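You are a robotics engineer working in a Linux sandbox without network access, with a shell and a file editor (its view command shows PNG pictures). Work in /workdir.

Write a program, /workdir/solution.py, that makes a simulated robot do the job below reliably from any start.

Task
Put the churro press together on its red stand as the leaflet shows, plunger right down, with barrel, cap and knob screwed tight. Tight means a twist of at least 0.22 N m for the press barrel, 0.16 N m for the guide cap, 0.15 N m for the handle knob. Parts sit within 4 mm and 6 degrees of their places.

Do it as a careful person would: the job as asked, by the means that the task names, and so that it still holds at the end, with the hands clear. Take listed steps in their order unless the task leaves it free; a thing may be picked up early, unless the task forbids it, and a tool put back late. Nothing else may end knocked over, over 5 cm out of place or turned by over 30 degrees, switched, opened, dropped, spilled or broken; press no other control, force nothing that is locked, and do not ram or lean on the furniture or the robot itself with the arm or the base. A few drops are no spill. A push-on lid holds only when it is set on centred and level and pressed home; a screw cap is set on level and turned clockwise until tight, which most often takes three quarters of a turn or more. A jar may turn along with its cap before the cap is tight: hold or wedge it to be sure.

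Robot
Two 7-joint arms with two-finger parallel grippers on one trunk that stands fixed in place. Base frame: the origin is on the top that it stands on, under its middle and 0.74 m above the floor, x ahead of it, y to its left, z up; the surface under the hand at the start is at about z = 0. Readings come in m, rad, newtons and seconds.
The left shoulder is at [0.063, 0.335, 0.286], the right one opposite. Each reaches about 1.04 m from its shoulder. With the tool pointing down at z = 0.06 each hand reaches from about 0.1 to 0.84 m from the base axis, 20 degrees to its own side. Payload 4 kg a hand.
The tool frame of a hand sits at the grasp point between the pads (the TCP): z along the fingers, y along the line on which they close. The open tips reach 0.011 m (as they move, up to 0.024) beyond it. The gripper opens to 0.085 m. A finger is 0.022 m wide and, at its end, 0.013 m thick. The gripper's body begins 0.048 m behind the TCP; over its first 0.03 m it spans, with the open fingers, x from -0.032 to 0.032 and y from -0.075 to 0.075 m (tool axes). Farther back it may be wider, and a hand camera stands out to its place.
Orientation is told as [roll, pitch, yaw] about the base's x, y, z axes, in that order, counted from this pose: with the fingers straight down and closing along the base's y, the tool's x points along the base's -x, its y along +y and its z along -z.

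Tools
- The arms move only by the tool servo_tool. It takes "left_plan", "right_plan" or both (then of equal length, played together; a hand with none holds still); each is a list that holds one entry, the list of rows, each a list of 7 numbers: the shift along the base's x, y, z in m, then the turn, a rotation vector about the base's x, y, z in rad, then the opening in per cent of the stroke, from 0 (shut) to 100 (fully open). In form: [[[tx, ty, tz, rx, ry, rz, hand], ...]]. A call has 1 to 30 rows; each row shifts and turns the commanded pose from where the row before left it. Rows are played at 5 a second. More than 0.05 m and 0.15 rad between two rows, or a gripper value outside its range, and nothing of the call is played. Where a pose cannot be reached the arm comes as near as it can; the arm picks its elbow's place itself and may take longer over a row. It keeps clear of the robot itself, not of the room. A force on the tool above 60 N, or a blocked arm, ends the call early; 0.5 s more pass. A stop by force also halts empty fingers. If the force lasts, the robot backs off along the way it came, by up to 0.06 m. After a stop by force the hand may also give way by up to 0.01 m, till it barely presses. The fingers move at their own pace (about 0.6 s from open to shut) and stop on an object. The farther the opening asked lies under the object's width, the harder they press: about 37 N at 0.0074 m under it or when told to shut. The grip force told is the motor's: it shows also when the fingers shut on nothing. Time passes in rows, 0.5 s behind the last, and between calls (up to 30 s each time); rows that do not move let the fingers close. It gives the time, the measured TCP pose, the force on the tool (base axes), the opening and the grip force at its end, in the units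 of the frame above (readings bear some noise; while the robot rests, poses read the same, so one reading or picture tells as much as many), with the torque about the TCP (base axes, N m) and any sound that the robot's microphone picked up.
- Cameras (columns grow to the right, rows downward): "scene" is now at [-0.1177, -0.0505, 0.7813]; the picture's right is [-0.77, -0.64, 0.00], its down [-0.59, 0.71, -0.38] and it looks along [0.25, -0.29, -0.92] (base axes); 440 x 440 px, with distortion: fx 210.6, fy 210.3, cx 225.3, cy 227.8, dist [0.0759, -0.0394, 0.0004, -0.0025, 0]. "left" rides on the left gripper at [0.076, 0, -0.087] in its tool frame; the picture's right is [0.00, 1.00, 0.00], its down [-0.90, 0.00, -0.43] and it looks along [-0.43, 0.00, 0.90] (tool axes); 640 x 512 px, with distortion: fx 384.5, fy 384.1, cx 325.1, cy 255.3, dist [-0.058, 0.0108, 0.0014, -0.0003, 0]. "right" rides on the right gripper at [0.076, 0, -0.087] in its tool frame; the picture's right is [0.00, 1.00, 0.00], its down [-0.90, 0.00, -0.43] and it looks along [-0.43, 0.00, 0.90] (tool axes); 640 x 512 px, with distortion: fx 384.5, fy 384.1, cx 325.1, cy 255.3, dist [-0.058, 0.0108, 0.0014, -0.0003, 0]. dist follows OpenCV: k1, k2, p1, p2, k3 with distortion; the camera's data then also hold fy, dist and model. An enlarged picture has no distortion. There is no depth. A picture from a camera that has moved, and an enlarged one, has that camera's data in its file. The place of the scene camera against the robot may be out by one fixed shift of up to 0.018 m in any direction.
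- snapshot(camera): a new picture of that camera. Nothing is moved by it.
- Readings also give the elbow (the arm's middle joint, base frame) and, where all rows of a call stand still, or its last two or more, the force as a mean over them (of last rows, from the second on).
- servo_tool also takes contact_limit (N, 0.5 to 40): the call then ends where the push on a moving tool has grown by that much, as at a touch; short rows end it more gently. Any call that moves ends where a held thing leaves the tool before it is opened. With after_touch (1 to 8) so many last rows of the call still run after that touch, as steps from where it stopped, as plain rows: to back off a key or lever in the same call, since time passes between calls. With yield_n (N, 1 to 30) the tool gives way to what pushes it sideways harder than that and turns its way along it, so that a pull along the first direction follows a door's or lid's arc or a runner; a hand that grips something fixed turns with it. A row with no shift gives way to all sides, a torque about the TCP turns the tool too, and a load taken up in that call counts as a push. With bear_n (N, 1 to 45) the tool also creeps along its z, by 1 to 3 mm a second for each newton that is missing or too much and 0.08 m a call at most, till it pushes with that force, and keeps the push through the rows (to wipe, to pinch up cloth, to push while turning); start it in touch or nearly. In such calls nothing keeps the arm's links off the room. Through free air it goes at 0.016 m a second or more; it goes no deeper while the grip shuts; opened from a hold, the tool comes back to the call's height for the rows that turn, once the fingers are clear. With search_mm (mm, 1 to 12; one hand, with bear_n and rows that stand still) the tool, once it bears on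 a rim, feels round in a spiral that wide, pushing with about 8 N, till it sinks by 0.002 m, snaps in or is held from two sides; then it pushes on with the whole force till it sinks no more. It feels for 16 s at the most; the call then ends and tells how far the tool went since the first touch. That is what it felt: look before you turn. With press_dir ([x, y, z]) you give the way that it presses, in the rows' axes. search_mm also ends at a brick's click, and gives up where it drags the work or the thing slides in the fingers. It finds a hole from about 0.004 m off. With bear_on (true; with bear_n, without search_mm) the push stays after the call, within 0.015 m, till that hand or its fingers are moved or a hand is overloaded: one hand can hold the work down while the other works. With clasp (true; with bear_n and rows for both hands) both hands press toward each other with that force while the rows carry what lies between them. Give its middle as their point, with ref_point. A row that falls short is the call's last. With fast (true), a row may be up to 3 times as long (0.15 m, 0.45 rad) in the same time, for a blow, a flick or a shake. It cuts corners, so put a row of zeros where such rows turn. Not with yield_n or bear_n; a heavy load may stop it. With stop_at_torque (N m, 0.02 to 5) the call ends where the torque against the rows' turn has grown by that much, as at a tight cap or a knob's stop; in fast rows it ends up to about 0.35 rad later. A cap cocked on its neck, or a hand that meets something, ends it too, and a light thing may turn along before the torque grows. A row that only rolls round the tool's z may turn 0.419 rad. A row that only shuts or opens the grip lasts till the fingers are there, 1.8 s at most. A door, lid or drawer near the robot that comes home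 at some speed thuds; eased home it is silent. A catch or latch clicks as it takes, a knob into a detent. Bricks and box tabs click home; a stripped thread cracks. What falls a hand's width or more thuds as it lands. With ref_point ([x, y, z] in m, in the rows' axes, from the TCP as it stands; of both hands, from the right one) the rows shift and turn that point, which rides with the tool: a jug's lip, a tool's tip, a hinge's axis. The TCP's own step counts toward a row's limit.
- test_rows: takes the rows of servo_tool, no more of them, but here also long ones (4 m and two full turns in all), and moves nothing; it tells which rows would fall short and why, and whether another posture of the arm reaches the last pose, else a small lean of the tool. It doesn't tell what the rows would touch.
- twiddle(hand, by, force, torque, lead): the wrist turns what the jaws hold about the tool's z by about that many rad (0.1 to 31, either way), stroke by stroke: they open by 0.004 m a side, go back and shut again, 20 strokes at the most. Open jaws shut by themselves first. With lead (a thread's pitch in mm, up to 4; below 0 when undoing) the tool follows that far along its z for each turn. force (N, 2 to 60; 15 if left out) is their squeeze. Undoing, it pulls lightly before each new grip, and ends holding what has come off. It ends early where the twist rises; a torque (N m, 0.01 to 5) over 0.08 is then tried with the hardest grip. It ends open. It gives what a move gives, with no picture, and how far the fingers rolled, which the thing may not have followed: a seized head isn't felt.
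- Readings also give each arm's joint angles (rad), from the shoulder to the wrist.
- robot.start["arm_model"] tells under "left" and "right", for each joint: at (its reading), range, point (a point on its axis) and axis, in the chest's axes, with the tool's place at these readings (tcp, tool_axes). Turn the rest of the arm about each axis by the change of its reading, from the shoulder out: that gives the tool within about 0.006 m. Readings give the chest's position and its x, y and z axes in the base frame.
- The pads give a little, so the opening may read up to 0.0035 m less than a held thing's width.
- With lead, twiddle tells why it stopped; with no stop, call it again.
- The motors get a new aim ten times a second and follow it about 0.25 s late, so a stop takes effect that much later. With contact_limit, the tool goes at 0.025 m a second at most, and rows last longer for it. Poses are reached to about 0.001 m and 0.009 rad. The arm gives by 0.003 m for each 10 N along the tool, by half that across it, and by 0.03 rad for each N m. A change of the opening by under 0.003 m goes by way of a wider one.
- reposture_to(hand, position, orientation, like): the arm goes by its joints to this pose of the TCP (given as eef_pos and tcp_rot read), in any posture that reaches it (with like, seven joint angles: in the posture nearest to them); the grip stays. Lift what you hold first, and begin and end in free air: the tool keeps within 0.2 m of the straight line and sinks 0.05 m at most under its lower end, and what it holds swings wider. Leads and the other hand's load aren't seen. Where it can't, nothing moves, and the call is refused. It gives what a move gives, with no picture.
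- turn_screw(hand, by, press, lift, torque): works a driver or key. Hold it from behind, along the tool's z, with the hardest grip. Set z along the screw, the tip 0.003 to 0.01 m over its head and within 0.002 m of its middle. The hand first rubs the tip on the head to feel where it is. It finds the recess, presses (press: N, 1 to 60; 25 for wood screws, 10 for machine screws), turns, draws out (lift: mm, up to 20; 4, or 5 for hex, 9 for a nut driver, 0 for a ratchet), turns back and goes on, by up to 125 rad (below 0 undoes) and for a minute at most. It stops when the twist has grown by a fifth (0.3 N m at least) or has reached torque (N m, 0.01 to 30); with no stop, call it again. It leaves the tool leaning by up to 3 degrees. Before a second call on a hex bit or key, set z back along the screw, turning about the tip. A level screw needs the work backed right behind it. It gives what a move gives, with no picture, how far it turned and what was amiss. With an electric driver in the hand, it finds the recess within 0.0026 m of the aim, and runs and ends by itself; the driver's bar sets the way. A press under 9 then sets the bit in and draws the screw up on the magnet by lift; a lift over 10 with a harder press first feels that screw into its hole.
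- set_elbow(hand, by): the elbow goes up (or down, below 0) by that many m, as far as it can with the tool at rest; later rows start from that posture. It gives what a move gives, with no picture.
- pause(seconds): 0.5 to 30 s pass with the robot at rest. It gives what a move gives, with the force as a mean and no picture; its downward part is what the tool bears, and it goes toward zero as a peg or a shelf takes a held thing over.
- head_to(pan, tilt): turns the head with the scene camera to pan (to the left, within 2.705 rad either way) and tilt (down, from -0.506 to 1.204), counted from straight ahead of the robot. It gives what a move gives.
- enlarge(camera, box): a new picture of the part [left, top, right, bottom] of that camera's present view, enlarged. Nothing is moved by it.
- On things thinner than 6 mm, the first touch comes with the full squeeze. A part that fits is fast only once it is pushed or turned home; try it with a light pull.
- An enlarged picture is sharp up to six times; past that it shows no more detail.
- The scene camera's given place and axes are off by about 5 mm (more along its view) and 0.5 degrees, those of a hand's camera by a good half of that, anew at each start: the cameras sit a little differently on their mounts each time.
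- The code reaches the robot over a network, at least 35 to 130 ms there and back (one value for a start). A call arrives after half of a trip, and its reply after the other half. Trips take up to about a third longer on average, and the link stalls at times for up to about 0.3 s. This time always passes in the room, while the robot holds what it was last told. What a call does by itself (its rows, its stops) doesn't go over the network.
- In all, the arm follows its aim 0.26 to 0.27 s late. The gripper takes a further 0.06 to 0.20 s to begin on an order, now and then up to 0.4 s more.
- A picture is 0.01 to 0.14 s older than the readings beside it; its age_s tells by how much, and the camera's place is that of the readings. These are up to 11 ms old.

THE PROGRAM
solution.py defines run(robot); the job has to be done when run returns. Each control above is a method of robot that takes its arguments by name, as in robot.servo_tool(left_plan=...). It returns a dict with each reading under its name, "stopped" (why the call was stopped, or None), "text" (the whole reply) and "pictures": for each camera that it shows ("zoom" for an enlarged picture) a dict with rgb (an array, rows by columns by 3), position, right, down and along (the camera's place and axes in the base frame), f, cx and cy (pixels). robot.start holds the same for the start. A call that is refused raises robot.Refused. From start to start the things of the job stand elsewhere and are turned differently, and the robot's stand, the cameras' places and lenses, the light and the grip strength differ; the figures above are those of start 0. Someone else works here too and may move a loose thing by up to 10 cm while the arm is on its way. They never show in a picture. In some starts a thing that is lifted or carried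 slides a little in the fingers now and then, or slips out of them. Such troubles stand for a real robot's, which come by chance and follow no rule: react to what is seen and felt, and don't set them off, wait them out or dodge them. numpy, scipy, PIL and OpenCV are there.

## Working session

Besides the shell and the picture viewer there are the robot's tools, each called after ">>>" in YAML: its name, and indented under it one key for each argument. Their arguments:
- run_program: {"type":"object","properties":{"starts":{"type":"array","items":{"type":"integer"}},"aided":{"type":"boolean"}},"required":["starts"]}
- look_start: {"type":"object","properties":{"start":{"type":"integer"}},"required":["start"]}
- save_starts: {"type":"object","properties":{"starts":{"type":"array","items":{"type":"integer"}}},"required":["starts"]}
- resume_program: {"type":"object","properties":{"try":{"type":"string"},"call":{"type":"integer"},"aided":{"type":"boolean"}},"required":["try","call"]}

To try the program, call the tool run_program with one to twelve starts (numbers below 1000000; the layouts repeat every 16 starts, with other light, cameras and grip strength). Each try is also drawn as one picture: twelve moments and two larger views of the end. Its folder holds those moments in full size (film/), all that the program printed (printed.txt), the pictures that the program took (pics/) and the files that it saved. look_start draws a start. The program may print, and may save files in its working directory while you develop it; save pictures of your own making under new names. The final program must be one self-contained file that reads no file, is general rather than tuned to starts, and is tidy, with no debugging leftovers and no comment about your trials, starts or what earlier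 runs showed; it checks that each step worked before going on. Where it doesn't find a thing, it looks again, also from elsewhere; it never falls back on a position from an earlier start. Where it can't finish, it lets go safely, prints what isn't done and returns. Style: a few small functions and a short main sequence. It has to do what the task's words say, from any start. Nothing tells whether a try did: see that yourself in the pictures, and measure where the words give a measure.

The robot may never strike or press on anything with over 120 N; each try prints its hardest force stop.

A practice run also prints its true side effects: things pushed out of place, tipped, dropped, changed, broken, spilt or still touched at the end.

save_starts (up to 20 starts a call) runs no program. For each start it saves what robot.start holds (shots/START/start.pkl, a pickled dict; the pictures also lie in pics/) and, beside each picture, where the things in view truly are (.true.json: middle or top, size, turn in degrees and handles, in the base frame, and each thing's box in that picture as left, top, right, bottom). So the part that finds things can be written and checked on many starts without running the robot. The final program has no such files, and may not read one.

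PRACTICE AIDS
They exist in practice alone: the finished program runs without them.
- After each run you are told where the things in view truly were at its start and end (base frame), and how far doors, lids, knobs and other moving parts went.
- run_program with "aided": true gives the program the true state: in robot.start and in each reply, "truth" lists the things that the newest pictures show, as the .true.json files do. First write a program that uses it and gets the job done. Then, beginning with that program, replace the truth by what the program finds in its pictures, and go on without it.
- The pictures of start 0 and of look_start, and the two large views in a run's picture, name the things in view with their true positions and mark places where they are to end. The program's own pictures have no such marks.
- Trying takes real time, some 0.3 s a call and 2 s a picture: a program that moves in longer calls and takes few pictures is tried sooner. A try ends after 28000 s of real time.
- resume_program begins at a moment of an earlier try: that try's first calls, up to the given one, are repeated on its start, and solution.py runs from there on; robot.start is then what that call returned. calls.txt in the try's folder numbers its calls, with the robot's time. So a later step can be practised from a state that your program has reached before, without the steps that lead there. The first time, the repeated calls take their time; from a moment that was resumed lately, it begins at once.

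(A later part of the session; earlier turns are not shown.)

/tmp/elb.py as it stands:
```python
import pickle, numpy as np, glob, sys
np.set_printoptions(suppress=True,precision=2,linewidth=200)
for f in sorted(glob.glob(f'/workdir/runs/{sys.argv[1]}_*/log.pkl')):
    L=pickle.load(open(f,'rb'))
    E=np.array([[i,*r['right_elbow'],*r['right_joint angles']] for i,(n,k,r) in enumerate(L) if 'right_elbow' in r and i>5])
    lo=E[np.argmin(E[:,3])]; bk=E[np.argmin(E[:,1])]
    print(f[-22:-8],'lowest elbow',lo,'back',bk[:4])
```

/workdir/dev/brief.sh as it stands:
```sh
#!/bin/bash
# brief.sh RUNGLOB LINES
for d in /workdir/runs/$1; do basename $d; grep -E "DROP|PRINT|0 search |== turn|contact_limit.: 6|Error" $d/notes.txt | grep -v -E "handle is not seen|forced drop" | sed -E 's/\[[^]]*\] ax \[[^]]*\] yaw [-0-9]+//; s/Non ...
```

>>> run_program:
  starts: [30012,30013,30014,30015,30016,30017,30018,30019]
  aided: true

```text
start 30012: the program ran to its end; ended at 1331 s after 643 calls; force stops 0; side effects: churro bar on the floor; picture: runs/053_start30012/film.png
truly, at the start (base frame, m): star nozzle middle [0.149, -0.723, 0.025], turned 166.0 degrees; plunger middle [0.008, -0.508, 0.083], turned 168.0 degrees; cross handle middle [0.331, -0.574, 0.01], turned -103.0 degrees; press barrel middle [0.026, -0.653, 0.058], turned -148.0 degrees; guide cap middle [0.266, -0.357, 0.015], turned 43.0 degrees; hibiscus mould middle [0.238, -0.027, 0.053], turned 90.0 degrees; pineapple mould middle [0.238, -0.079, 0.053], turned 90.0 degrees; mamey mould middle [0.238, -0.131, 0.053], turned 90.0 degrees; nozzle rest middle [0.248, -0.69, 0.017], turned 90.0 degrees; lime mould middle [0.238, -0.183, 0.053], turned 90.0 degrees
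truly, at the end (base frame, m): plunger middle [0.158, -0.55, 0.189], turned 147.0 degrees; press barrel middle [0.158, -0.55, 0.148], turned -72.0 degrees; guide cap middle [0.158, -0.55, 0.212], turned -161.0 degrees; nozzle rest middle [0.248, -0.69, 0.017], turned 90.0 degrees; hopper middle [0.243, -0.99, 0.048], turned 90.0 degrees; leaflet middle [-0.2, -0.527, 0.133], turned 98.0 degrees
not done: handle, knob (the handle is nowhere to be seen)

start 30013: the program ran to its end; ended at 1467 s after 620 calls; force stops 0; side effects: none; picture: runs/053_start30013/film.png
truly, at the start (base frame, m): star nozzle middle [0.247, -0.804, 0.025], turned -58.0 degrees; plunger middle [0.046, -0.426, 0.083], turned -45.0 degrees; cross handle middle [0.262, -0.301, 0.01], turned 56.0 degrees; press barrel middle [0.045, -0.668, 0.058], turned 68.0 degrees; guide cap middle [0.284, -0.578, 0.015], turned 99.0 degrees; handle knob middle [0.229, -0.412, 0.015], turned 58.0 degrees; leaflet middle [-0.138, -0.531, 0.133], turned 100.0 degrees; nozzle rest middle [0.248, -0.69, 0.017], turned 90.0 degrees; hibiscus mould middle [0.238, -0.027, 0.053], turned 90.0 degrees; pineapple mould middle [0.238, -0.079, 0.053], turned 90.0 degrees; mamey mould middle [0.238, -0.131, 0.053], turned 90.0 degrees; lime mould middle [0.238, -0.183, 0.053], turned 90.0 degrees; lime mould middle [0.158, -0.027, 0.053], turned 90.0 degrees; hopper middle [0.243, -0.99, 0.048], turned 90.0 degrees
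truly, at the end (base frame, m): plunger middle [-0.033, -0.329, 0.014], turned 74.0 degrees; cross handle middle [0.262, -0.301, 0.01], turned 56.0 degrees; press barrel middle [0.158, -0.55, 0.147], turned 5.0 degrees; guide cap middle [0.284, -0.578, 0.015], turned 99.0 degrees; handle knob middle [0.229, -0.412, 0.015], turned 58.0 degrees; lime mould middle [0.158, -0.027, 0.053], turned 90.0 degrees; hibiscus mould middle [0.238, -0.027, 0.053], turned 90.0 degrees; mamey mould middle [0.158, -0.079, 0.053], turned 90.0 degrees; pineapple mould middle [0.238, -0.079, 0.053], turned 90.0 degrees; hibiscus mould middle [0.158, -0.131, 0.053], turned 90.0 degrees; mamey mould middle [0.238, -0.131, 0.053], turned 90.0 degrees; pineapple mould middle [0.158, -0.183, 0.053], turned 90.0 degrees; lime mould middle [0.238, -0.183, 0.053], turned 90.0 degrees; mould holder middle [0.198, -0.105, 0.016], turned 90.0 degrees
barrel: a move was stopped: stopped in row 30 (right hand): the held t
plunger: there is no room to grip the plunger
plunger: there is no room to grip the plunger
plunger: there is no room to grip the plunger
plunger: there is no room to grip the plunger
plunger: there is no room to grip the plunger
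plunger: there is no room to grip the plunger
plunger: there is no room to grip the plunger
plunger: there is no room to grip the plunger
plunger: there is no room to grip the plunger
plunger: there is no room to grip the plunger
plunger: there is no room to grip the plunger
plunger: there is no room to grip the plunger
plunger: there is no room to grip the plunger
plunger: there is no room to grip the plunger
not done: plunger, cap, handle, knob (the plunger could not be put in)

start 30014: the program ran to its end; ended at 1485 s after 730 calls; force stops 0; side effects: none; picture: runs/053_start30014/film.png
truly, at the start (base frame, m): star nozzle middle [0.069, -0.229, 0.025], turned 107.0 degrees; plunger middle [0.083, -0.099, 0.083], turned 18.0 degrees; cross handle middle [0.354, -0.312, 0.01], turned 106.0 degrees; guide cap middle [0.306, -0.178, 0.015], turned -85.0 degrees; handle knob middle [0.218, -0.144, 0.015], turned -166.0 degrees; nozzle rest middle [0.298, -0.44, 0.017], turned 90.0 degrees; hopper middle [0.293, -0.74, 0.048], turned 90.0 degrees; lime mould middle [0.288, 0.067, 0.053], turned 90.0 degrees; mamey mould middle [0.288, 0.119, 0.053], turned 90.0 degrees; pineapple mould middle [0.208, 0.067, 0.053], turned 90.0 degrees; pineapple mould middle [0.288, 0.171, 0.053], turned 90.0 degrees; hibiscus mould middle [0.208, 0.119, 0.053], turned 90.0 degrees; hibiscus mould middle [0.288, 0.223, 0.053], turned 90.0 degrees
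truly, at the end (base frame, m): plunger middle [0.209, -0.3, 0.189], turned -107.0 degrees; cross handle middle [0.208, -0.3, 0.254], turned -18.0 degrees; press barrel middle [0.208, -0.3, 0.147], turned 101.0 degrees; guide cap middle [0.208, -0.3, 0.212], turned 76.0 degrees; handle knob middle [0.209, -0.3, 0.283], turned 155.0 degrees; nozzle rest middle [0.298, -0.44, 0.017], turned 90.0 degrees; hibiscus mould middle [0.288, 0.223, 0.053], turned 90.0 degrees; pineapple mould middle [0.288, 0.171, 0.053], turned 90.0 degrees; lime mould middle [0.208, 0.223, 0.053], turned 90.0 degrees; mamey mould middle [0.288, 0.119, 0.053], turned 90.0 degrees; mamey mould middle [0.208, 0.171, 0.053], turned 90.0 degrees
not done: the handle is not seen right down and across the stand

start 30015: the program ran to its end; ended at 2094 s after 1004 calls; force stops 0; side effects: churro knob on the floor; picture: runs/053_start30015/film.png
truly, at the start (base frame, m): star nozzle middle [0.316, -0.53, 0.025], turned -118.0 degrees; plunger middle [0.066, -0.13, 0.083], turned -135.0 degrees; cross handle middle [0.296, -0.085, 0.01], turned -7.0 degrees; press barrel middle [0.2, -0.458, 0.058], turned -110.0 degrees; guide cap middle [0.335, -0.16, 0.015], turned -1.0 degrees; handle knob middle [0.259, -0.147, 0.015], turned -38.0 degrees; nozzle rest middle [0.298, -0.44, 0.017], turned 90.0 degrees; lime mould middle [0.288, 0.067, 0.053], turned 90.0 degrees; mamey mould middle [0.288, 0.119, 0.053], turned 90.0 degrees; pineapple mould middle [0.288, 0.171, 0.053], turned 90.0 degrees; hopper middle [0.293, -0.74, 0.048], turned 90.0 degrees; pineapple mould middle [0.208, 0.067, 0.053], turned 90.0 degrees; hibiscus mould middle [0.288, 0.223, 0.053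], turned 90.0 degrees; hibiscus mould middle [0.208, 0.119, 0.053], turned 90.0 degrees; mould holder middle [0.248, 0.145, 0.016], turned 90.0 degrees
truly, at the end (base frame, m): cross handle middle [0.207, -0.301, 0.254], turned 146.0 degrees; press barrel middle [0.208, -0.3, 0.147], turned 112.0 degrees; guide cap middle [0.208, -0.3, 0.212], turned -157.0 degrees; lime mould middle [0.288, 0.067, 0.053], turned 90.0 degrees; hibiscus mould middle [0.288, 0.223, 0.053], turned 90.0 degrees; mamey mould middle [0.288, 0.119, 0.053], turned 90.0 degrees; pineapple mould middle [0.288, 0.171, 0.053], turned 90.0 degrees; pineapple mould middle [0.208, 0.067, 0.053], turned 90.0 degrees; lime mould middle [0.208, 0.223, 0.053], turned 90.0 degrees; nozzle rest middle [0.295, -0.436, 0.017], turned 92.0 degrees; hibiscus mould middle [0.208, 0.119, 0.053], turned 90.0 degrees; mamey mould middle [0.208, 0.171, 0.053], turned 90.0 degrees; mould holder middle [0.248, 0.145, 0.016], turned 90.0 degrees
nozzle: a move was stopped: stopped in row 13 (right hand): the held t
cap: the fingers are 0 mm apart, so the cap is not held properly
cap: a move was stopped: stopped in row 8 (right hand): the held thing
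handle: a move was stopped: stopped in row 6 (right hand): the held th
not done: knob (the knob is nowhere to be seen)

start 30016: the program ran to its end; ended at 1477 s after 723 calls; force stops 0; side effects: none; picture: runs/053_start30016/film.png
truly, at the start (base frame, m): star nozzle middle [0.187, -0.552, 0.025], turned -80.0 degrees; plunger middle [0.173, -0.093, 0.083], turned -79.0 degrees; cross handle middle [0.322, -0.342, 0.01], turned 139.0 degrees; press barrel middle [0.122, -0.45, 0.058], turned 87.0 degrees; guide cap middle [0.303, -0.164, 0.015], turned 110.0 degrees; handle knob middle [0.209, -0.016, 0.015], turned -11.0 degrees; hopper middle [0.293, -0.74, 0.048], turned 90.0 degrees; lime mould middle [0.288, 0.067, 0.053], turned 90.0 degrees; nozzle rest middle [0.298, -0.44, 0.017], turned 90.0 degrees; mamey mould middle [0.288, 0.119, 0.053], turned 90.0 degrees; pineapple mould middle [0.288, 0.171, 0.053], turned 90.0 degrees; pineapple mould middle [0.208, 0.067, 0.053], turned 90.0 degrees; hibiscus mould middle [0.208, 0.119, 0.053], turned 90.0 degrees
truly, at the end (base frame, m): plunger middle [0.207, -0.3, 0.189], turned -107.0 degrees; cross handle middle [0.207, -0.3, 0.254], turned 162.0 degrees; press barrel middle [0.208, -0.3, 0.148], turned 57.0 degrees; guide cap middle [0.208, -0.3, 0.212], turned -92.0 degrees; handle knob middle [0.207, -0.3, 0.283], turned 86.0 degrees; nozzle rest middle [0.298, -0.44, 0.017], turned 90.0 degrees; hibiscus mould middle [0.288, 0.223, 0.053], turned 90.0 degrees; pineapple mould middle [0.288, 0.171, 0.053], turned 90.0 degrees; lime mould middle [0.208, 0.223, 0.053], turned 90.0 degrees; mamey mould middle [0.288, 0.119, 0.053], turned 90.0 degrees; mamey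 mould middle [0.208, 0.171, 0.053], turned 90.0 degrees; leaflet middle [-0.153, -0.354, 0.133], turned 95.0 degrees
not done: the handle is not seen right down and across the stand

start 30017: the program ran to its end; ended at 436 s after 213 calls; force stops 0; side effects: pressed on wally- with the arm or base; picture: runs/053_start30017/film.png
truly, at the start (base frame, m): star nozzle middle [0.046, -0.711, 0.025], turned -167.0 degrees; plunger middle [0.01, -0.474, 0.083], turned -127.0 degrees; cross handle middle [0.202, -0.346, 0.01], turned 149.0 degrees; press barrel middle [0.15, -0.719, 0.058], turned -167.0 degrees; guide cap middle [0.316, -0.351, 0.015], turned 2.0 degrees; handle knob middle [0.285, -0.539, 0.015], turned 19.0 degrees; lime mould middle [0.238, -0.183, 0.053], turned 90.0 degrees; hibiscus mould middle [0.238, -0.027, 0.053], turned 90.0 degrees; pineapple mould middle [0.238, -0.079, 0.053], turned 90.0 degrees; nozzle rest middle [0.248, -0.69, 0.017], turned 90.0 degrees; mamey mould middle [0.238, -0.131, 0.053], turned 90.0 degrees; pineapple mould middle [0.158, -0.183, 0.053], turned 90.0 degrees
truly, at the end (base frame, m): plunger middle [0.012, -0.475, 0.083], turned -127.0 degrees; cross handle middle [0.202, -0.346, 0.01], turned 149.0 degrees; press barrel middle [0.158, -0.55, 0.148], turned 14.0 degrees; guide cap middle [0.316, -0.351, 0.015], turned 2.0 degrees; handle knob middle [0.285, -0.539, 0.015], turned 19.0 degrees; leaflet middle [-0.175, -0.557, 0.133], turned 79.0 degrees; pineapple mould middle [0.158, -0.183, 0.053], turned 90.0 degrees; nozzle rest middle [0.248, -0.69, 0.017], turned 90.0 degrees; lime mould middle [0.238, -0.183, 0.053], turned 90.0 degrees; hibiscus mould middle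 [0.158, -0.131, 0.053], turned 90.0 degrees; mamey mould middle [0.238, -0.131, 0.053], turned 90.0 degrees; mamey mould middle [0.158, -0.079, 0.053], turned 90.0 degrees
not done: plunger, cap, handle, knob (a move was stopped: stopped in r

start 30018: the program ran to its end; ended at 1343 s after 687 calls; force stops 0; side effects: none; picture: runs/053_start30018/film.png
truly, at the start (base frame, m): star nozzle middle [0.248, -0.553, 0.025], turned -5.0 degrees; plunger middle [0.17, -0.119, 0.083], turned -136.0 degrees; cross handle middle [0.339, -0.274, 0.01], turned -59.0 degrees; press barrel middle [0.166, -0.493, 0.058], turned 116.0 degrees; guide cap middle [0.295, -0.128, 0.015], turned 80.0 degrees; handle knob middle [0.055, -0.149, 0.015], turned 161.0 degrees; hopper middle [0.293, -0.74, 0.048], turned 90.0 degrees; lime mould middle [0.288, 0.067, 0.053], turned 90.0 degrees; mamey mould middle [0.288, 0.119, 0.053], turned 90.0 degrees; pineapple mould middle [0.288, 0.171, 0.053], turned 90.0 degrees; nozzle rest middle [0.298, -0.44, 0.017], turned 90.0 degrees; pineapple mould middle [0.208, 0.067, 0.053], turned 90.0 degrees; hibiscus mould middle [0.288, 0.223, 0.053], turned 90.0 degrees; hibiscus mould middle [0.208, 0.119, 0.053], turned 90.0 degrees; mould holder middle [0.248, 0.145, 0.016], turned 90.0 degrees
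truly, at the end (base frame, m): plunger middle [0.208, -0.301, 0.189], turned 74.0 degrees; cross handle middle [0.208, -0.3, 0.254], turned -17.0 degrees; press barrel middle [0.208, -0.3, 0.147], turned -12.0 degrees; guide cap middle [0.208, -0.3, 0.212], turned -121.0 degrees; handle knob middle [0.208, -0.3, 0.283], turned 112.0 degrees; nozzle rest middle [0.298, -0.44, 0.017], turned 90.0 degrees; hibiscus mould middle [0.288, 0.223, 0.053], turned 90.0 degrees; pineapple mould middle [0.288, 0.171, 0.053], turned 90.0 degrees; lime mould middle [0.208, 0.223, 0.053], turned 90.0 degrees; mamey mould middle [0.288, 0.119, 0.053], turned 90.0 degrees; leaflet middle [-0.131, -0.365, 0.133], turned 89.0 degrees; mamey mould middle [0.208, 0.171, 0.053], turned 90.0 degrees
not done: the handle is not seen right down and across the stand

start 30019: the program ran to its end; ended at 1350 s after 686 calls; force stops 0; side effects: none; picture: runs/053_start30019/film.png
truly, at the start (base frame, m): star nozzle middle [0.221, -0.768, 0.025], turned -19.0 degrees; plunger middle [0.023, -0.462, 0.083], turned 166.0 degrees; cross handle middle [0.283, -0.436, 0.01], turned -61.0 degrees; press barrel middle [0.015, -0.642, 0.058], turned 72.0 degrees; guide cap middle [0.156, -0.329, 0.015], turned -11.0 degrees; handle knob middle [0.187, -0.436, 0.015], turned -46.0 degrees; nozzle rest middle [0.248, -0.69, 0.017], turned 90.0 degrees; hopper middle [0.243, -0.99, 0.048], turned 90.0 degrees; pineapple mould middle [0.238, -0.079, 0.053], turned 90.0 degrees; leaflet middle [-0.168, -0.565, 0.133], turned 95.0 degrees; hibiscus mould middle [0.238, -0.027, 0.053], turned 90.0 degrees; mamey mould middle [0.238, -0.131, 0.053], turned 90.0 degrees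; lime mould middle [0.238, -0.183, 0.053], turned 90.0 degrees; mamey mould middle [0.158, -0.079, 0.053], turned 90.0 degrees; lime mould middle [0.158, -0.027, 0.053], turned 90.0 degrees; hibiscus mould middle [0.158, -0.131, 0.053], turned 90.0 degrees
truly, at the end (base frame, m): cross handle middle [0.158, -0.549, 0.254], turned -20.0 degrees; press barrel middle [0.158, -0.55, 0.148], turned -112.0 degrees; guide cap middle [0.158, -0.55, 0.212], turned 96.0 degrees; handle knob middle [0.158, -0.549, 0.283], turned 129.0 degrees; nozzle rest middle [0.248, -0.69, 0.017], turned 90.0 degrees; leaflet middle [-0.168, -0.565, 0.133], turned 95.0 degrees
cap: a move was stopped: stopped in row 6 (right hand): the held thing
not done: the handle is not seen right down and across the stand
```

```bash
cd /workdir; dev/brief.sh '053_start3001[2357]' 40; grep -c -E "out of reach|REFUSED" runs/053_*/notes.txt; tail -22 runs/053_start30017/notes.txt | cut -c1-260; python3 /tmp/elb.py 053
```

```text
053_start30012
84 DROP barrel [0.0264, -0.6538, 0.2148] 0.0
124 search barrel  tilt 90 mid [  24. -699.   27.] {'centre': [0.024, -0.7, 0.027], 'yaw': 176.0, 'tilt': 90, 'foot_top_z': [-0.01
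124 == turn barrel from tilt 90 slant 20 to  tilt 0 end slant 70 cpu 45
168 search barrel  tilt 0 mid [   7. -700.   57.] {'centre': [0.007, -0.7, 0.058], 'yaw': 114.0, 'tilt': 0, 'foot_top_z': [0.0, 0.
259 DROP plunger [0.01, -0.5088, 0.1708] 0.0116
303 search plunger  tilt 0 mid [   9. -508.   83.] {'centre': [0.009, -0.508, 0.083], 'yaw': 168.0, 'tilt': 0, 'foot_top_z': [0.0,
353 DROP cap [0.2666, -0.3575, 0.1501] 0.0
396 search cap  tilt 0 mid [ 172. -351.   14.] {'centre': [0.172, -0.351, 0.015], 'yaw': 41.0, 'tilt': 0, 'foot_top_z': [0.0, 0.02
477 DROP handle [0.3323, -0.5737, 0.1516] 0.0
659 PRINT not done: handle, knob (the handle is nowhere to be seen)
053_start30013
76 DROP barrel [0.0445, -0.6674, 0.2126] 0.0001
119 search barrel  tilt 90 mid [ 179. -742.   27.] {'centre': [0.179, -0.743, 0.027], 'yaw': 169.0, 'tilt': 90, 'foot_top_z': [-0.
119 == turn barrel from tilt 90 slant 23 to  tilt 0 end slant 70 cpu 49
134 PRINT barrel:  in row 30 : LEFT
177 search barrel  tilt 86 mid [ 174. -666.   31.] {'centre': [0.174, -0.666, 0.031], 'yaw': 10.0, 'tilt': 86, 'foot_top_z': [-0.0
177 == turn barrel from tilt 86 slant 35 to  tilt 0 end slant 51 cpu 71
226 search barrel  tilt 0 mid [  99. -729.   57.] {'centre': [0.099, -0.73, 0.058], 'yaw': -180.0, 'tilt': 0, 'foot_top_z': [0.0, 
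306 DROP plunger [0.0473, -0.4314, 0.2609] 0.0004
339 search plunger  tilt 97 mid [ -33. -329.   14.] {'centre': [-0.033, -0.329, 0.014], 'yaw': 74.0, 'tilt': 97, 'foot_top_z': [-0
339 PRINT plunger: there is no room to grip the plunger
361 search plunger  tilt 97 mid [ -33. -329.   14.] {'centre': [-0.033, -0.329, 0.014], 'yaw': 74.0, 'tilt': 97, 'foot_top_z': [-0
361 PRINT plunger: there is no room to grip the plunger
383 search plunger  tilt 97 mid [ -33. -329.   14.] {'centre': [-0.033, -0.329, 0.014], 'yaw': 74.0, 'tilt': 97, 'foot_top_z': [-0
383 PRINT plunger: there is no room to grip the plunger
405 search plunger  tilt 97 mid [ -34. -329.   14.] {'centre': [-0.033, -0.329, 0.014], 'yaw': 74.0, 'tilt': 97, 'foot_top_z': [-0
405 PRINT plunger: there is no room to grip the plunger
427 search plunger  tilt 97 mid [ -34. -329.   14.] {'centre': [-0.033, -0.329, 0.014], 'yaw': 74.0, 'tilt': 97, 'foot_top_z': [-0
427 PRINT plunger: there is no room to grip the plunger
449 search plunger  tilt 97 mid [ -34. -329.   14.] {'centre': [-0.033, -0.329, 0.014], 'yaw': 74.0, 'tilt': 97, 'foot_top_z': [-0
449 PRINT plunger: there is no room to grip the plunger
471 search plunger  tilt 97 mid [ -33. -329.   14.] {'centre': [-0.033, -0.329, 0.014], 'yaw': 74.0, 'tilt': 97, 'foot_top_z': [-0
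471 PRINT plunger: there is no room to grip the plunger
493 search plunger  tilt 97 mid [ -34. -329.   14.] {'centre': [-0.033, -0.329, 0.014], 'yaw': 74.0, 'tilt': 97, 'foot_top_z': [-0
493 PRINT plunger: there is no room to grip the plunger
515 search plunger  tilt 97 mid [ -34. -329.   14.] {'centre': [-0.033, -0.329, 0.014], 'yaw': 74.0, 'tilt': 97, 'foot_top_z': [-0
515 PRINT plunger: there is no room to grip the plunger
537 search plunger  tilt 97 mid [ -33. -329.   14.] {'centre': [-0.033, -0.329, 0.014], 'yaw': 74.0, 'tilt': 97, 'foot_top_z': [-0
537 PRINT plunger: there is no room to grip the plunger
559 search plunger  tilt 97 mid [ -33. -329.   14.] {'centre': [-0.033, -0.329, 0.014], 'yaw': 74.0, 'tilt': 97, 'foot_top_z': [-0
559 PRINT plunger: there is no room to grip the plunger
581 search plunger  tilt 97 mid [ -33. -329.   14.] {'centre': [-0.033, -0.329, 0.014], 'yaw': 74.0, 'tilt': 97, 'foot_top_z': [-0
581 PRINT plunger: there is no room to grip the plunger
603 search plunger  tilt 97 mid [ -34. -329.   14.] {'centre': [-0.033, -0.329, 0.014], 'yaw': 74.0, 'tilt': 97, 'foot_top_z': [-0
603 PRINT plunger: there is no room to grip the plunger
625 search plunger  tilt 97 mid [ -34. -329.   14.] {'centre': [-0.033, -0.329, 0.014], 'yaw': 74.0, 'tilt': 97, 'foot_top_z': [-0
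625 PRINT plunger: there is no room to grip the plunger
628 PRINT not done: plunger, cap, handle, knob (the plunger could not be put in)
053_start30015
50 PRINT nozzle:  in row 13 : LEFT
93 search nozzle  tilt 1 mid [ 294. -437.   29.] {'centre': [0.295, -0.437, 0.029], 'yaw': -109.0, 'tilt': 0, 'foot_top_z': [0.004
136 DROP barrel [0.2005, -0.4586, 0.1539] 0.054
184 search barrel  tilt 0 mid [ 199. -459.   57.] {'centre': [0.2, -0.459, 0.058], 'yaw': -110.0, 'tilt': 0, 'foot_top_z': [0.0, 0
260 DROP plunger [0.0659, -0.1289, 0.2] 0.0118
305 search plunger  tilt 0 mid [  66. -131.   83.] {'centre': [0.067, -0.131, 0.083], 'yaw': -132.0, 'tilt': 0, 'foot_top_z': [0.0
347 PRINT cap: the fingers are 0 mm apart, so the cap is not held properly
366 DROP cap [0.3313, -0.2161, 0.1504] 0.0
409 search cap  tilt 0 mid [ 303. -228.   14.] {'centre': [0.304, -0.228, 0.015], 'yaw': 25.0, 'tilt': 0, 'foot_top_z': [0.0, 0.02
420 PRINT cap:  in row 8 : LEFT
463 search cap  tilt 0 mid [ 300. -224.   14.] {'centre': [0.301, -0.224, 0.015], 'yaw': 31.0, 'tilt': 0, 'foot_top_z': [0.0, 0.02
542 DROP handle [0.2961, -0.0844, 0.1524] 0.0001
585 search handle  tilt 74 mid [ 337. -111.   12.] {'centre': [0.338, -0.109, 0.011], 'yaw': 4.0, 'tilt': 90, 'foot_top_z': [0.0, 
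585 == turn handle from tilt 74 slant 0 to  tilt 74 end slant 0 cpu 166
633 search handle  tilt 95 mid [ 359. -119.   11.] {'centre': [0.36, -0.119, 0.011], 'yaw': 65.0, 'tilt': 90, 'foot_top_z': [0.0, 
633 == turn handle from tilt 95 slant 0 to  tilt 95 end slant 0 cpu 184
679 search handle  tilt 85 mid [ 358. -120.   11.] {'centre': [0.359, -0.12, 0.011], 'yaw': 65.0, 'tilt': 90, 'foot_top_z': [0.0, 
679 == turn handle from tilt 85 slant 0 to  tilt 85 end slant 0 cpu 203
729 search handle  tilt 92 mid [ 359. -120.   11.] {'centre': [0.36, -0.12, 0.011], 'yaw': -115.0, 'tilt': 90, 'foot_top_z': [0.0,
729 == turn handle from tilt 92 slant 0 to  tilt 92 end slant 0 cpu 221
742 PRINT handle:  in row 6 : LEFT
786 search handle  tilt 0 mid [ 339. -112.   10.] {'centre': [0.34, -0.112, 0.01], 'yaw': -114.0, 'tilt': 180, 'foot_top_z': [0.0,
835 DROP knob [0.2581, -0.1471, 0.1287] 0.0
1029 PRINT not done: knob (the knob is nowhere to be seen)
053_start30017
83 DROP barrel [0.1502, -0.718, 0.135] 0.054
131 search barrel  tilt 0 mid [ 152. -719.   57.] {'centre': [0.151, -0.719, 0.058], 'yaw': -167.0, 'tilt': 0, 'foot_top_z': [0.0,
213 DROP plunger [0.0149, -0.4756, 0.1694] 0.0117
215 PRINT not done: plunger, cap, handle, knob ( in row 4 : the arm was blocked (upper arm on something outside); the commanded po
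runs/053_start30012/notes.txt:0
runs/053_start30013/notes.txt:0
runs/053_start30014/notes.txt:0
runs/053_start30015/notes.txt:0
runs/053_start30016/notes.txt:0
runs/053_start30017/notes.txt:0
runs/053_start30018/notes.txt:0
runs/053_start30019/notes.txt:0
 189  379.1    . twiddle {} 0.192 [ 158.5 -550.   189.2] F [0.1, 0.0, 0.4] w 0.0684 the twist at the wrist rose to the torque asked for []
 191  382.5 screwed barrel 15.8
 194    0.0 placed barrel True [0.64] [ 158.3 -549.7   89. ] ax [-0.1  0.3] yaw 0 {'centre': [0.158, -0.55, 0.148], 'yaw': 14.0, 'tilt': 0, 'foot_top_z': [0.09, 0.205]}
 199    0.0 == grasp plunger [  11.2 -474.     0. ] ax [0. 0.] yaw -0 slant 16 lean 16 turn 60 room 27 25
 202    0.0 close plunger 0.63 [0.66] moved [-0.1 -0.2] [  11.1 -474.2    0. ] ax [0. 0.] yaw -0 {'centre': [0.01, -0.474, 0.083], 'yaw': -127.0, 'tilt': 0, 'foot_top_z': [0.0, 0.165]}
 204  399.5    . servo_tool {'contact_limit': 4}  [  12.  -475.9  135.1] F [0.1, 0.7, -0.4] w 0.0301  []
 209  404.1 grabbed plunger 0.0117
 212    0.0 hold plunger moved [-0.8 -0.6  1.7] [-0.2  0.2  0.1] sup [[0.59], [0.36]] w 0.0117 [  10.6 -473.5   -1.4] ax [0.1 0.3] yaw -0 {'centre': [0.011, -0.474, 0.083], 'yaw': -127.0, 'tilt': 0, 'foot_top_z': [0.0, 0.165]}
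 213  413.7 DROP plunger [0.0149, -0.4756, 0.1694] 0.0117
 213  413.7 PRINT plunger: a move was stopped: forced drop
 214  415.3    . pause {}  [  14.9 -475.5  169.4] F [-1.6, 0.3, -1.2] w 0.0117  ['hardest press of base, trunk or arm so far: 159 N']
 215  417.4    . servo_tool {}  [  12.2 -474.1  184.6] F [-2.5, 1.2, 0.2] w 0.0117  ['the right upper arm leant on something, up to 80 N', 'hardest press of base, trunk or arm so far: 159 N', 'stopped in row 4 (right hand): the arm was blocked (upper arm on so
 215  417.4 PRINT not done: plunger, cap, handle, knob (a move was stopped: stopped in row 4 (right hand): the arm was blocked (upper arm on something outside); the commanded pose is now the measured one)
 216  418.9    . pause {}  [  14.  -474.8  183.9] F [0.0, 0.2, -2.0] w 0.0117  ['the right upper arm leant on something, up to 17 N', 'hardest press of base, trunk or arm so far: 159 N']
 217  421.6    . servo_tool {}  [  14.  -474.6  335.5] F [-0.5, 0.2, -0.9] w 0.0117  ['the right upper arm leant on something, up to 45 N', 'hardest press of base, trunk or arm so far: 159 N']
 218  423.9    . servo_tool {}  [  12.9 -478.4  206. ] F [-0.7, 0.0, -1.0] w 0.0117  ['hardest press of base, trunk or arm so far: 159 N']
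 219  430.5    . servo_tool {'contact_limit': 4}  [  13.7 -478.8  146.3] F [0.0, 0.8, -0.5] w 0.0117  ['hardest press of base, trunk or arm so far: 159 N']
 220  432.4    . servo_tool {'contact_limit': 4}  [  14.3 -477.9  136.5] F [-0.1, 0.5, -0.3] w 0.0117  ['hardest press of base, trunk or arm so far: 159 N', 'stopped in row 7 (right hand): TOUCH']
 221  433.8    . servo_tool {}  [  13.1 -478.3  136.2] F [0.0, 0.1, -0.4] w 0.03  ['hardest press of base, trunk or arm so far: 159 N']
 222  435.6    . servo_tool {}  [  13.6 -478.1  206.1] F [0.2, 0.1, -0.3] w 0.03  ['hardest press of base, trunk or arm so far: 159 N']
 222  435.6 min elbow x -0.2895
 222  435.6 end cpu 54
053_start30012 lowest elbow [138.     0.42  -0.54   0.35  -0.52   1.4    0.84   1.7    0.1    1.03  -2.23] back [446.    -0.15  -0.5    0.61]
053_start30013 lowest elbow [133.     0.42  -0.45   0.47  -0.29   1.12   0.94   1.71   0.28   1.16  -2.1 ] back [143.    -0.15  -0.5    0.61]
053_start30014 lowest elbow [148.     0.44  -0.5    0.31  -0.41   1.53  -0.96   1.69   0.09   1.02   2.1 ] back [672.    -0.11  -0.33   0.67]
053_start30015 lowest elbow [793.     0.34  -0.29   0.59   0.16   0.76  -0.72   2.15   0.95   0.59  -0.43] back [20.   -0.11 -0.3   0.67]
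053_start30016 lowest elbow [142.     0.43  -0.51   0.36  -0.43   1.41  -1.     1.67   0.15   0.95   1.94] back [674.    -0.13  -0.41   0.65]
053_start30017 lowest elbow [215.    -0.29  -0.4    0.51  -2.9    1.01  -2.28   2.48   0.72   1.5   -0.58] back [213.    -0.29  -0.39   0.51]
053_start30018 lowest elbow [286.     0.39  -0.08   0.35   0.67   1.4    1.     1.77  -0.07   1.01  -2.04] back [240.    -0.14  -0.41   0.65]
053_start30019 lowest elbow [642.     0.36  -0.57   0.46  -0.66   1.14   0.49   1.77   0.44   1.    -2.54] back [449.    -0.15  -0.51   0.6 ]
```

```bash
cd /workdir; grep -h -E " search " runs/0[2-5]*/notes.txt | sed -E 's/.* search ([a-z]+) .* tilt ([0-9]+) mid.*/\1 \2/' | awk '{t=$2<20?"up":($2>160?"down":"lying"); c[$1" "t]++} END {for(k in c) print k,c[k]}' | sort; grep -E " search handle" runs/0[2-5]*/notes.txt | sed -E 's/\[[^]]*\] ax \[[^]]*\] yaw [-0-9]+//' | cut -c1-150; echo; for d in runs/04[01]_*; do echo $(basename $d) $(grep -c "left the tool" $d/printed.txt) $(sed -E 's/:.*//' $d/printed.txt | tr '\n' ' '); done
```

```text
barrel lying 69
barrel up 51
cap down 9
cap up 26
handle lying 7
handle up 28
knob down 11
knob lying 12
knob up 13
nozzle down 15
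nozzle lying 83
nozzle up 61
plunger lying 68
plunger up 51
runs/023_start60/notes.txt: 532    0.0 search handle  tilt 0 mid [ 346. -485.   10.] {'centre': [0.347, -0.484, 0.01], 'yaw': -165.0, 'tilt': 180, 'fo
runs/023_start69/notes.txt: 544    0.0 search handle  tilt 0 mid [ 252. -440.   10.] {'centre': [0.252, -0.44, 0.01], 'yaw': -101.0, 'tilt': 0, 'foot_
runs/023_start69/notes.txt: 603    0.0 search handle  tilt 0 mid [ 251. -441.   10.] {'centre': [0.251, -0.441, 0.01], 'yaw': -100.0, 'tilt': 0, 'foot
runs/023_start69/notes.txt: 662    0.0 search handle  tilt 103 mid [ 231. -437.   13.] {'centre': [0.231, -0.436, 0.01], 'yaw': -85.0, 'tilt': 0, 'foo
runs/023_start69/notes.txt: 694    0.0 search handle  tilt 103 mid [ 231. -437.   13.] {'centre': [0.231, -0.436, 0.01], 'yaw': -85.0, 'tilt': 0, 'foo
runs/023_start69/notes.txt: 727    0.0 search handle  tilt 103 mid [ 231. -436.   14.] {'centre': [0.231, -0.436, 0.01], 'yaw': -85.0, 'tilt': 0, 'foo
runs/023_start86/notes.txt: 533    0.0 search handle  tilt 0 mid [ 351. -408.   10.] {'centre': [0.351, -0.408, 0.01], 'yaw': -83.0, 'tilt': 0, 'foot_
runs/024_start105/notes.txt: 643    0.0 search handle  tilt 0 mid [ 288. -601.   10.] {'centre': [0.288, -0.602, 0.01], 'yaw': 15.0, 'tilt': 0, 'foot_
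runs/024_start105/notes.txt: 697    0.0 search handle  tilt 5 mid [ 258. -594.   14.] {'centre': [0.258, -0.595, 0.014], 'yaw': -6.0, 'tilt': 4, 'foot
runs/024_start110/notes.txt: 683    0.0 search handle  tilt 0 mid [ 271. -390.   10.] {'centre': [0.271, -0.391, 0.01], 'yaw': 1.0, 'tilt': 0, 'foot_t
runs/024_start110/notes.txt: 715    0.0 search handle  tilt 0 mid [ 271. -390.   10.] {'centre': [0.271, -0.391, 0.01], 'yaw': 1.0, 'tilt': 0, 'foot_t
runs/024_start110/notes.txt: 747    0.0 search handle  tilt 0 mid [ 271. -390.   10.] {'centre': [0.271, -0.391, 0.01], 'yaw': 1.0, 'tilt': 0, 'foot_t
runs/024_start110/notes.txt: 779    0.0 search handle  tilt 0 mid [ 270. -390.   10.] {'centre': [0.271, -0.391, 0.01], 'yaw': 1.0, 'tilt': 0, 'foot_t
runs/024_start110/notes.txt: 811    0.0 search handle  tilt 0 mid [ 271. -390.   10.] {'centre': [0.271, -0.391, 0.01], 'yaw': 1.0, 'tilt': 0, 'foot_t
runs/024_start110/notes.txt: 843    0.0 search handle  tilt 0 mid [ 270. -390.   10.] {'centre': [0.271, -0.391, 0.01], 'yaw': 1.0, 'tilt': 0, 'foot_t
runs/024_start110/notes.txt: 875    0.0 search handle  tilt 0 mid [ 271. -390.   10.] {'centre': [0.271, -0.391, 0.01], 'yaw': 1.0, 'tilt': 0, 'foot_t
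runs/024_start111/notes.txt: 587    0.0 search handle  tilt 0 mid [ 295. -135.   10.] {'centre': [0.294, -0.134, 0.01], 'yaw': -22.0, 'tilt': 0, 'foot
runs/026_start129/notes.txt: 426    0.0 search handle  tilt 0 mid [ 201. -347.   10.] None
runs/026_start131/notes.txt: 358    0.0 search handle  tilt 0 mid [ 266. -465.    9.] None
runs/028_start158/notes.txt: 373    0.0 search handle  tilt 0 mid [ 358. -314.   10.] None
runs/037_start199/notes.txt: 330    0.0 search handle  tilt 0 mid [ 314. -235.   10.] None
runs/038_start208/notes.txt: 461    0.0 search handle  tilt 0 mid [ 321. -341.   10.] None
runs/038_start209/notes.txt: 770    0.0 search handle  tilt 0 mid [ 205. -358.   10.] None
runs/038_start209/notes.txt: 827    0.0 search handle  tilt 0 mid [ 203. -360.   10.] None
runs/038_start214/notes.txt: 652    0.0 search handle  tilt 0 mid [ 352. -403.   10.] None
runs/053_start30014/notes.txt: 554    0.0 search handle  tilt 8 mid [ 349. -289.    9.] {'centre': [0.35, -0.29, 0.01], 'yaw': 105.0, 'tilt': 0, 'foot
runs/053_start30014/notes.txt: 605    0.0 search handle  tilt 0 mid [328. -88.   9.] {'centre': [0.328, -0.089, 0.01], 'yaw': 132.0, 'tilt': 0, 'foot_
runs/053_start30015/notes.txt: 585    0.0 search handle  tilt 74 mid [ 337. -111.   12.] {'centre': [0.338, -0.109, 0.011], 'yaw': 4.0, 'tilt': 90, 'f
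runs/053_start30015/notes.txt: 633    0.0 search handle  tilt 95 mid [ 359. -119.   11.] {'centre': [0.36, -0.119, 0.011], 'yaw': 65.0, 'tilt': 90, 'f
runs/053_start30015/notes.txt: 679    0.0 search handle  tilt 85 mid [ 358. -120.   11.] {'centre': [0.359, -0.12, 0.011], 'yaw': 65.0, 'tilt': 90, 'f
runs/053_start30015/notes.txt: 729    0.0 search handle  tilt 92 mid [ 359. -120.   11.] {'centre': [0.36, -0.12, 0.011], 'yaw': -115.0, 'tilt': 90, '
runs/053_start30015/notes.txt: 786    0.0 search handle  tilt 0 mid [ 339. -112.   10.] {'centre': [0.34, -0.112, 0.01], 'yaw': -114.0, 'tilt': 180, '
runs/053_start30016/notes.txt: 594    0.0 search handle  tilt 0 mid [ 315. -322.   10.] {'centre': [0.314, -0.321, 0.01], 'yaw': 111.0, 'tilt': 0, 'fo
runs/053_start30018/notes.txt: 560    0.0 search handle  tilt 0 mid [ 316. -234.   10.] {'centre': [0.317, -0.234, 0.01], 'yaw': -59.0, 'tilt': 0, 'fo
runs/053_start30019/notes.txt: 525    0.0 search handle  tilt 0 mid [ 281. -437.   10.] {'centre': [0.282, -0.437, 0.01], 'yaw': -61.0, 'tilt': 0, 'fo

040_start1000 1 barrel cap
040_start1001 0
040_start1002 0 knob
040_start1003 1 barrel
040_start1004 0
040_start1005 1 cap
040_start1006 2 barrel barrel
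040_start1007 0
040_start1008 0 cap
040_start1009 1 nozzle barrel
040_start1010 0
040_start1011 0
041_start1012 1 plunger plunger
041_start1013 0
041_start1014 2 barrel barrel handle
041_start1015 1 cap
041_start20016 0
041_start20017 0
041_start20020 0
041_start20021 0
041_start20022 0
041_start20023 2 nozzle nozzle
041_start20025 0
041_start20028 4 nozzle nozzle nozzle nozzle nozzle nozzle not done
```

```bash
cd /workdir; cat dev/src/a_geom.py
```

```text
"""Assembles the churro press on its stand: nozzle, barrel, plunger, cap, handle, knob.

The nearer arm finds the parts by fitting their outlines to hand-camera pictures, and sets each
one on the stand's axis by touch. The other hand blocks the handle while the knob is tightened.
"""
import contextlib
import functools
import itertools
from dataclasses import dataclass, replace

import cv2
import numpy as np
from scipy import ndimage
from scipy.linalg import block_diag
from scipy.spatial.transform import Rotation

MM = 0.001
X, Y, UP = np.eye(3)


class Failed(Exception):
    """A step did not work; the message says what was seen or felt."""


class Lost(Exception):
    """A part is nowhere to be seen, so the job cannot go on."""


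# ---------------------------------------------------------------- frames


def spin(axis, angle):
    return cv2.Rodrigues(np.asarray(axis, float) * angle)[0]


def turn_between(start, goal):
    return Rotation.from_matrix(goal[:3, :3] @ start[:3, :3].T).as_rotvec()


def frame(place=(0, 0, 0), axes=np.eye(3)):
    pose = np.eye(4)
    pose[:3, :3], pose[:3, 3] = axes, place
    return pose


def inverse(pose):
    return frame(-pose[:3, :3].T @ pose[:3, 3], pose[:3, :3].T)


def placed(pose, points):
    return points @ pose[:3, :3].T + pose[:3, 3]


def shifted(pose, shift):
    return frame(pose[:3, 3] + shift, pose[:3, :3])


def turned(pose, axes, about):
    return frame(about + axes @ (pose[:3, 3] - about), axes @ pose[:3, :3])


def differs(pose, others):
    return all((np.abs(pose - other)[:3] @ (0.03, 0.03, 0.03, 1)).max() > 0.015 for other in others)


def unit(v):
    return v / (np.linalg.norm(v, axis=-1, keepdims=True) + 1e-12)


def level(angle):
    return np.array([np.cos(angle), np.sin(angle), 0.0])


def heading(v):
    return np.arctan2(v[1], v[0])


def wrap(angle, period=2 * np.pi):
    return (angle + period / 2) % period - period / 2


def tilt(pose):
    return np.arccos(np.clip(pose[2, 2], -1, 1))


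# ---------------------------------------------------------------- shapes (sizes in mm)


def strokes(starts, ends, step):
    """Points and directions along straight lines."""
    points, along = [np.zeros((0, 3))], [np.zeros((0, 3))]
    for a, b in zip(starts, ends):
        count = int(np.linalg.norm(b - a) / step + 0.6)
        points.append(a + np.outer((np.arange(count) + 0.5) / max(count, 1), b - a))
        along.append(np.tile(unit(b - a), (count, 1)))
    return np.vstack(points), np.vstack(along)


class Turned:
    """A solid of revolution: its profile as (z, r) from foot to top, and the rims that show as edges."""

    def __init__(self, profile, rims=(), sides=True):
        self.z, self.r = np.array(profile).T * MM
        self.rims, self.sides = np.array(rims).reshape(-1, 2) * MM, sides
        eighths = np.arange(8) * np.pi / 4
        self.corners = np.array([r * level(a) + z * UP for z, r in zip(self.z, self.r) for a in eighths])

    def holds(self, points, skin):
        z, r = points[..., 2], np.hypot(points[..., 0], points[..., 1])
        return (z > self.z[0] + skin) & (z < self.z[-1] - skin) & (r < np.interp(z, self.z, self.r) - skin)

    def distance(self, points):
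        z, r = points[..., 2, None], np.hypot(points[..., 0], points[..., 1])[..., None]
        over = np.maximum(self.z[:-1] - z, z - self.z[1:])
        out = r - np.maximum(self.r[:-1], self.r[1:])
        gap = np.hypot(np.maximum(over, 0), np.maximum(out, 0)) + np.minimum(np.maximum(over, out), 0)
        return gap.min(-1)

    def edges(self, eye, step):
        starts, ends = [], []
        for z0, z1, r0, r1 in zip(self.z, self.z[1:], self.r, self.r[1:]):
            if self.sides and z1 - z0 > 2 * MM:
                cosine = (r0 + (r1 - r0) / (z1 - z0) * (eye[2] - z0)) / (np.hypot(eye[0], eye[1]) + 1e-9)
                for side in (-1, 1) if abs(cosine) < 1 else ():
                    out = level(heading(eye) + side * np.arccos(cosine))
                    starts.append(r0 * out + z0 * UP)
                    ends.append(r1 * out + z1 * UP)
        found = [strokes(starts, ends, step)]
        for z, r in self.rims:
            a = np.linspace(0, 2 * np.pi, max(int(2 * np.pi * r / step), 8), endpoint=False)
            found.append((np.c_[r * np.cos(a), r * np.sin(a), z + 0 * a], np.c_[-np.sin(a), np.cos(a), 0 * a]))
        return [np.vstack(part) for part in zip(*found)]

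    def skin(self, step):
        rings = [(z, np.interp(z, self.z, self.r)) for z in np.arange(self.z[0], self.z[-1], 2 * step)]
        return Turned([(0, 0), (1, 0)], np.array(rings + list(zip(self.z, self.r))) / MM, False).edges(UP, step)[0]


class Block:
    """A box between two corners, with rounded edges and with lines drawn on it."""

    def __init__(self, low, high, rounding=0.0, lines=(), sides=True):
        low, high = np.array(low) * MM, np.array(high) * MM
        self.middle, self.half, self.rounding = (low + high) / 2, (high - low) / 2, rounding * MM
        self.lines, self.sides = np.array(lines).reshape(-1, 2, 3) * MM, sides
        self.corners = self.middle + self.half * np.array(list(itertools.product((-1, 1), repeat=3)))

    def holds(self, points, skin):
        return self.distance(points) < -skin

    def distance(self, points):
        x, y, z = (np.abs(points[..., i] - self.middle[i]) - self.half[i] + self.rounding for i in range(3))
        outside = np.sqrt(np.maximum(x, 0) ** 2 + np.maximum(y, 0) ** 2 + np.maximum(z, 0) ** 2)
        return outside + np.minimum(np.maximum(np.maximum(x, y), z), 0) - self.rounding

    def edges(self, eye, step):
        core, eye = self.half - self.rounding, eye - self.middle
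        starts, ends = list(self.lines[:, 0]), list(self.lines[:, 1])
        for i, a, b in itertools.product(range(3), (-1, 1), (-1, 1)) if self.sides else ():
            j, k = (i + 1) % 3, (i + 2) % 3
            if (a * eye[j] > core[j]) != (b * eye[k] > core[k]):
                centre, out, half = np.zeros((3, 3))
                centre[j], centre[k], half[i] = a * core[j], b * core[k], core[i]
                out[j], out[k] = a * abs(eye[k] - centre[k]), b * abs(eye[j] - centre[j])
                centre += self.middle + self.rounding * unit(out)
                starts.append(centre - half)
                ends.append(centre + half)
        return strokes(starts, ends, step)

    def skin(self, step):
        ticks = [np.linspace(-h, h, int(np.ceil(2 * h / step)) + 1) for h in self.half]
        grid = np.stack(np.meshgrid(*ticks), -1).reshape(-1, 3)
        return self.middle + grid[(np.abs(grid) > self.half - 1e-6).any(1)]


def polygon(count, radius, centre):
    corners = [centre + radius * level((2 * i + 1) * np.pi / count) for i in range(count)]
    return list(zip(corners, corners[1:] + corners[:1]))


BOLTS = sum((polygon(12, 6.2, (x, y, 12.1)) for x in (-71, 41) for y in (-56, 56)), [])
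SHAPES = {
    "stand": [
        Block((-84.5, -69.5, 0), (54.5, 69.5, 8), 1, BOLTS),
        Turned([(72, 37), (87, 37), (87, 34.2), (96, 34.2)], [(96, 34.15)], sides=False),
        Block((-80, -19, 72), (-30, 19, 87), sides=False),
        Block((-80, -19, 7), (-56, 19, 87), sides=False),
    ],
    "nozzle": [
        Turned(
            [(0, 11.3), (30, 17.4), (30, 26.4), (33, 26.4), (33, 22.8), (47.6, 22.8), (49, 21.2)],
            [(0, 11.3), (30.2, 26.4), (33.2, 26.5), (47.6, 22.8), (49.4, 19.3)],
        )
    ],
    "barrel": [Turned([(0, 27), (114.2, 27)], [(0, 27), (115, 27.2), (114.2, 24)])],
    "plunger": [
        Turned(
            [(1, 23), (3, 23.4), (11, 23.4), (11, 6), (138, 6), (138, 5.5), (156, 5.5), (156, 3), (165, 3)],
            [(1, 23), (11, 23.4)],
        )
    ],
    "cap": [Turned([(0, 31.4), (12, 31.4), (12, 19), (28.4, 19)], [(0, 31.4), (12, 31.5), (28.4, 19), (29.2, 6.4)])],
    "handle": [Block((-65, -11, 0), (65, 11, 19), 5, polygon(4, 6.7, (0, 0, 18.9)) + polygon(4, 6.7, (0, 0, 0)))],
    "knob": [
        Turned(
            [(0, 8.8), (11, 8.8), (14, 14.7), (25, 14.8), (29, 10.7)],
            [(0, 8.8), (14, 14.7), (25, 14.8), (29, 10.7)],
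        )
    ],
    "rest": [
        Block((-34, -34, 0), (34, 34, 34), 0.5, polygon(4, 48, (0, 0, 34))),
        Turned([(0, 18), (34, 18)], [(34, 18)], sides=False),
    ],
    "arm base": [Turned([(0, 52), (700, 52)])],
}
SKINS = {name: np.vstack([solid.skin(5 * MM) for solid in shape]) for name, shape in SHAPES.items()}
RAY_STEPS = np.geomspace(1.0, 170, 16) * MM


def edges_seen(shape, pose, eye, step, others):
    """Points and directions of the edges that are not seen end-on, nor hidden by the shape itself or the others."""
    edges = [solid.edges(placed(inverse(pose), eye), step) for solid in shape]
    points, along = (np.vstack(part) for part in zip(*edges))
    points, along = placed(pose, points), along @ pose[:3, :3].T
    sights = unit(eye - points)
    rays, seen = points[:, None] + sights[:, None] * RAY_STEPS[:, None], np.abs((sights * along).sum(1)) < 0.99
    for solids, place in [(shape, pose), *others]:
        local = placed(inverse(place), rays)
        seen &= ~np.any([solid.holds(local, 0.2 * MM).any(1) for solid in solids], axis=0)
    return points[seen], along[seen]


def distance(shape, pose, points):
    local = placed(inverse(pose), points)
    return np.min([solid.distance(local) for solid in shape], axis=0)


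def reach_of_tips(width):
    """How far the fingertips stand beyond the grasp point at this opening."""
    return 0.011 + 0.93 * (np.sqrt(0.0571**2 - (width / 2 - 0.0049) ** 2) - 0.043)


@functools.lru_cache
def hand_shape(width):
    """The gripper in its tool frame; the two finger ends come first."""
    w, tip = width / MM / 2, reach_of_tips(width) / MM
    sided = [
        ((-11, w, tip - 38), (11, w + 13, tip)),
        ((-15, w + 2, tip - 55), (15, w + 30, tip - 36)),
        ((-19, w * 0.6 + 1, tip - 72), (19, w + 16, tip - 46)),
        ((-14, 58, -92), (14, 75, -31)),
    ]
    blocks = [
        Block((low[0], min(s * low[1], s * high[1]), low[2]), (high[0], max(s * low[1], s * high[1]), high[2]))
        for low, high in sided
        for s in (1, -1)
    ]
    return blocks + [
        Block((-19, -36, -100), (19, 36, -47)),
        Block((-55, -16, -118), (96, 16, -82)),
        Block((30, -47, -165), (78, 47, -140)),
        Turned([(-330, 39), (-100, 39)]),
    ]
```

```bash
cd /workdir; for d in runs/02[678]_* runs/037_*; do n=$(grep -c "left the tool" $d/notes.txt); if grep -q "PRINT not done" $d/notes.txt || [ $(grep -c "== turn" $d/notes.txt) -gt 0 ]; then dev/brief.sh $(basename $d) 12 | cut -c1-110; fi; done
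```

```text
026_start129
201 PRINT plunger: the right hand does not reach [ 0.163 -0.562  0.36 ]
244 search plunger  tilt 0 mid [  -3. -456.   83.] 
290 PRINT cap: the fingers are 0 mm apart, so the cap is not held properly
384 PRINT handle:  in row 6 : LEFT
426 search handle  tilt 0 mid [ 201. -347.   10.] 
486 PRINT knob:  in row 9 : LEFT
585 PRINT knob: the knob is nowhere to be seen
685 PRINT knob: the knob is nowhere to be seen
776 PRINT knob: the knob is nowhere to be seen
868 PRINT knob: the knob is nowhere to be seen
960 PRINT knob: the knob is nowhere to be seen
1053 PRINT knob: the knob is nowhere to be seen
028_start153
48 PRINT nozzle:  in row 6 : LEFT
89 search nozzle  tilt 49 mid [ 131. -629.   25.] 
89 == turn nozzle from tilt 49 slant 0 to  tilt 49 end slant 0 cpu 51
100 PRINT nozzle:  in row 23 : LEFT
141 search nozzle  tilt 63 mid [ 240. -781.   21.] 
141 == turn nozzle from tilt 63 slant 10 to  tilt 0 end slant 53 cpu 68
191 search nozzle  tilt 0 mid [ 215. -790.   24.] 
306 PRINT plunger:  in row 13 : LEFT
346 search plunger  tilt 97 mid [ 141. -262.   14.] 
346 == turn plunger from tilt 97 slant 35 to  tilt 97 end slant 35 cpu 132
351 PRINT plunger: the plunger is no longer where it was seen
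384 search plunger  tilt 97 mid [ 141. -261.   14.] 
028_start156
159 PRINT plunger:  in row 1 : LEFT
201 search plunger  tilt 97 mid [  82. -599.   14.] 
201 PRINT plunger: there is no room to grip the plunger
264 search plunger  tilt 97 mid [  86. -596.   14.] 
264 PRINT plunger: there is no room to grip the plunger
297 search plunger  tilt 94 mid [  85. -598.   19.] 
297 PRINT plunger: there is no room to grip the plunger
330 search plunger  tilt 97 mid [  84. -598.   14.] 
330 PRINT plunger: there is no room to grip the plunger
363 search plunger  tilt 97 mid [  84. -598.   14.] 
363 PRINT plunger: there is no room to grip the plunger
396 search plunger  tilt 97 mid [  82. -599.   14.] 
```

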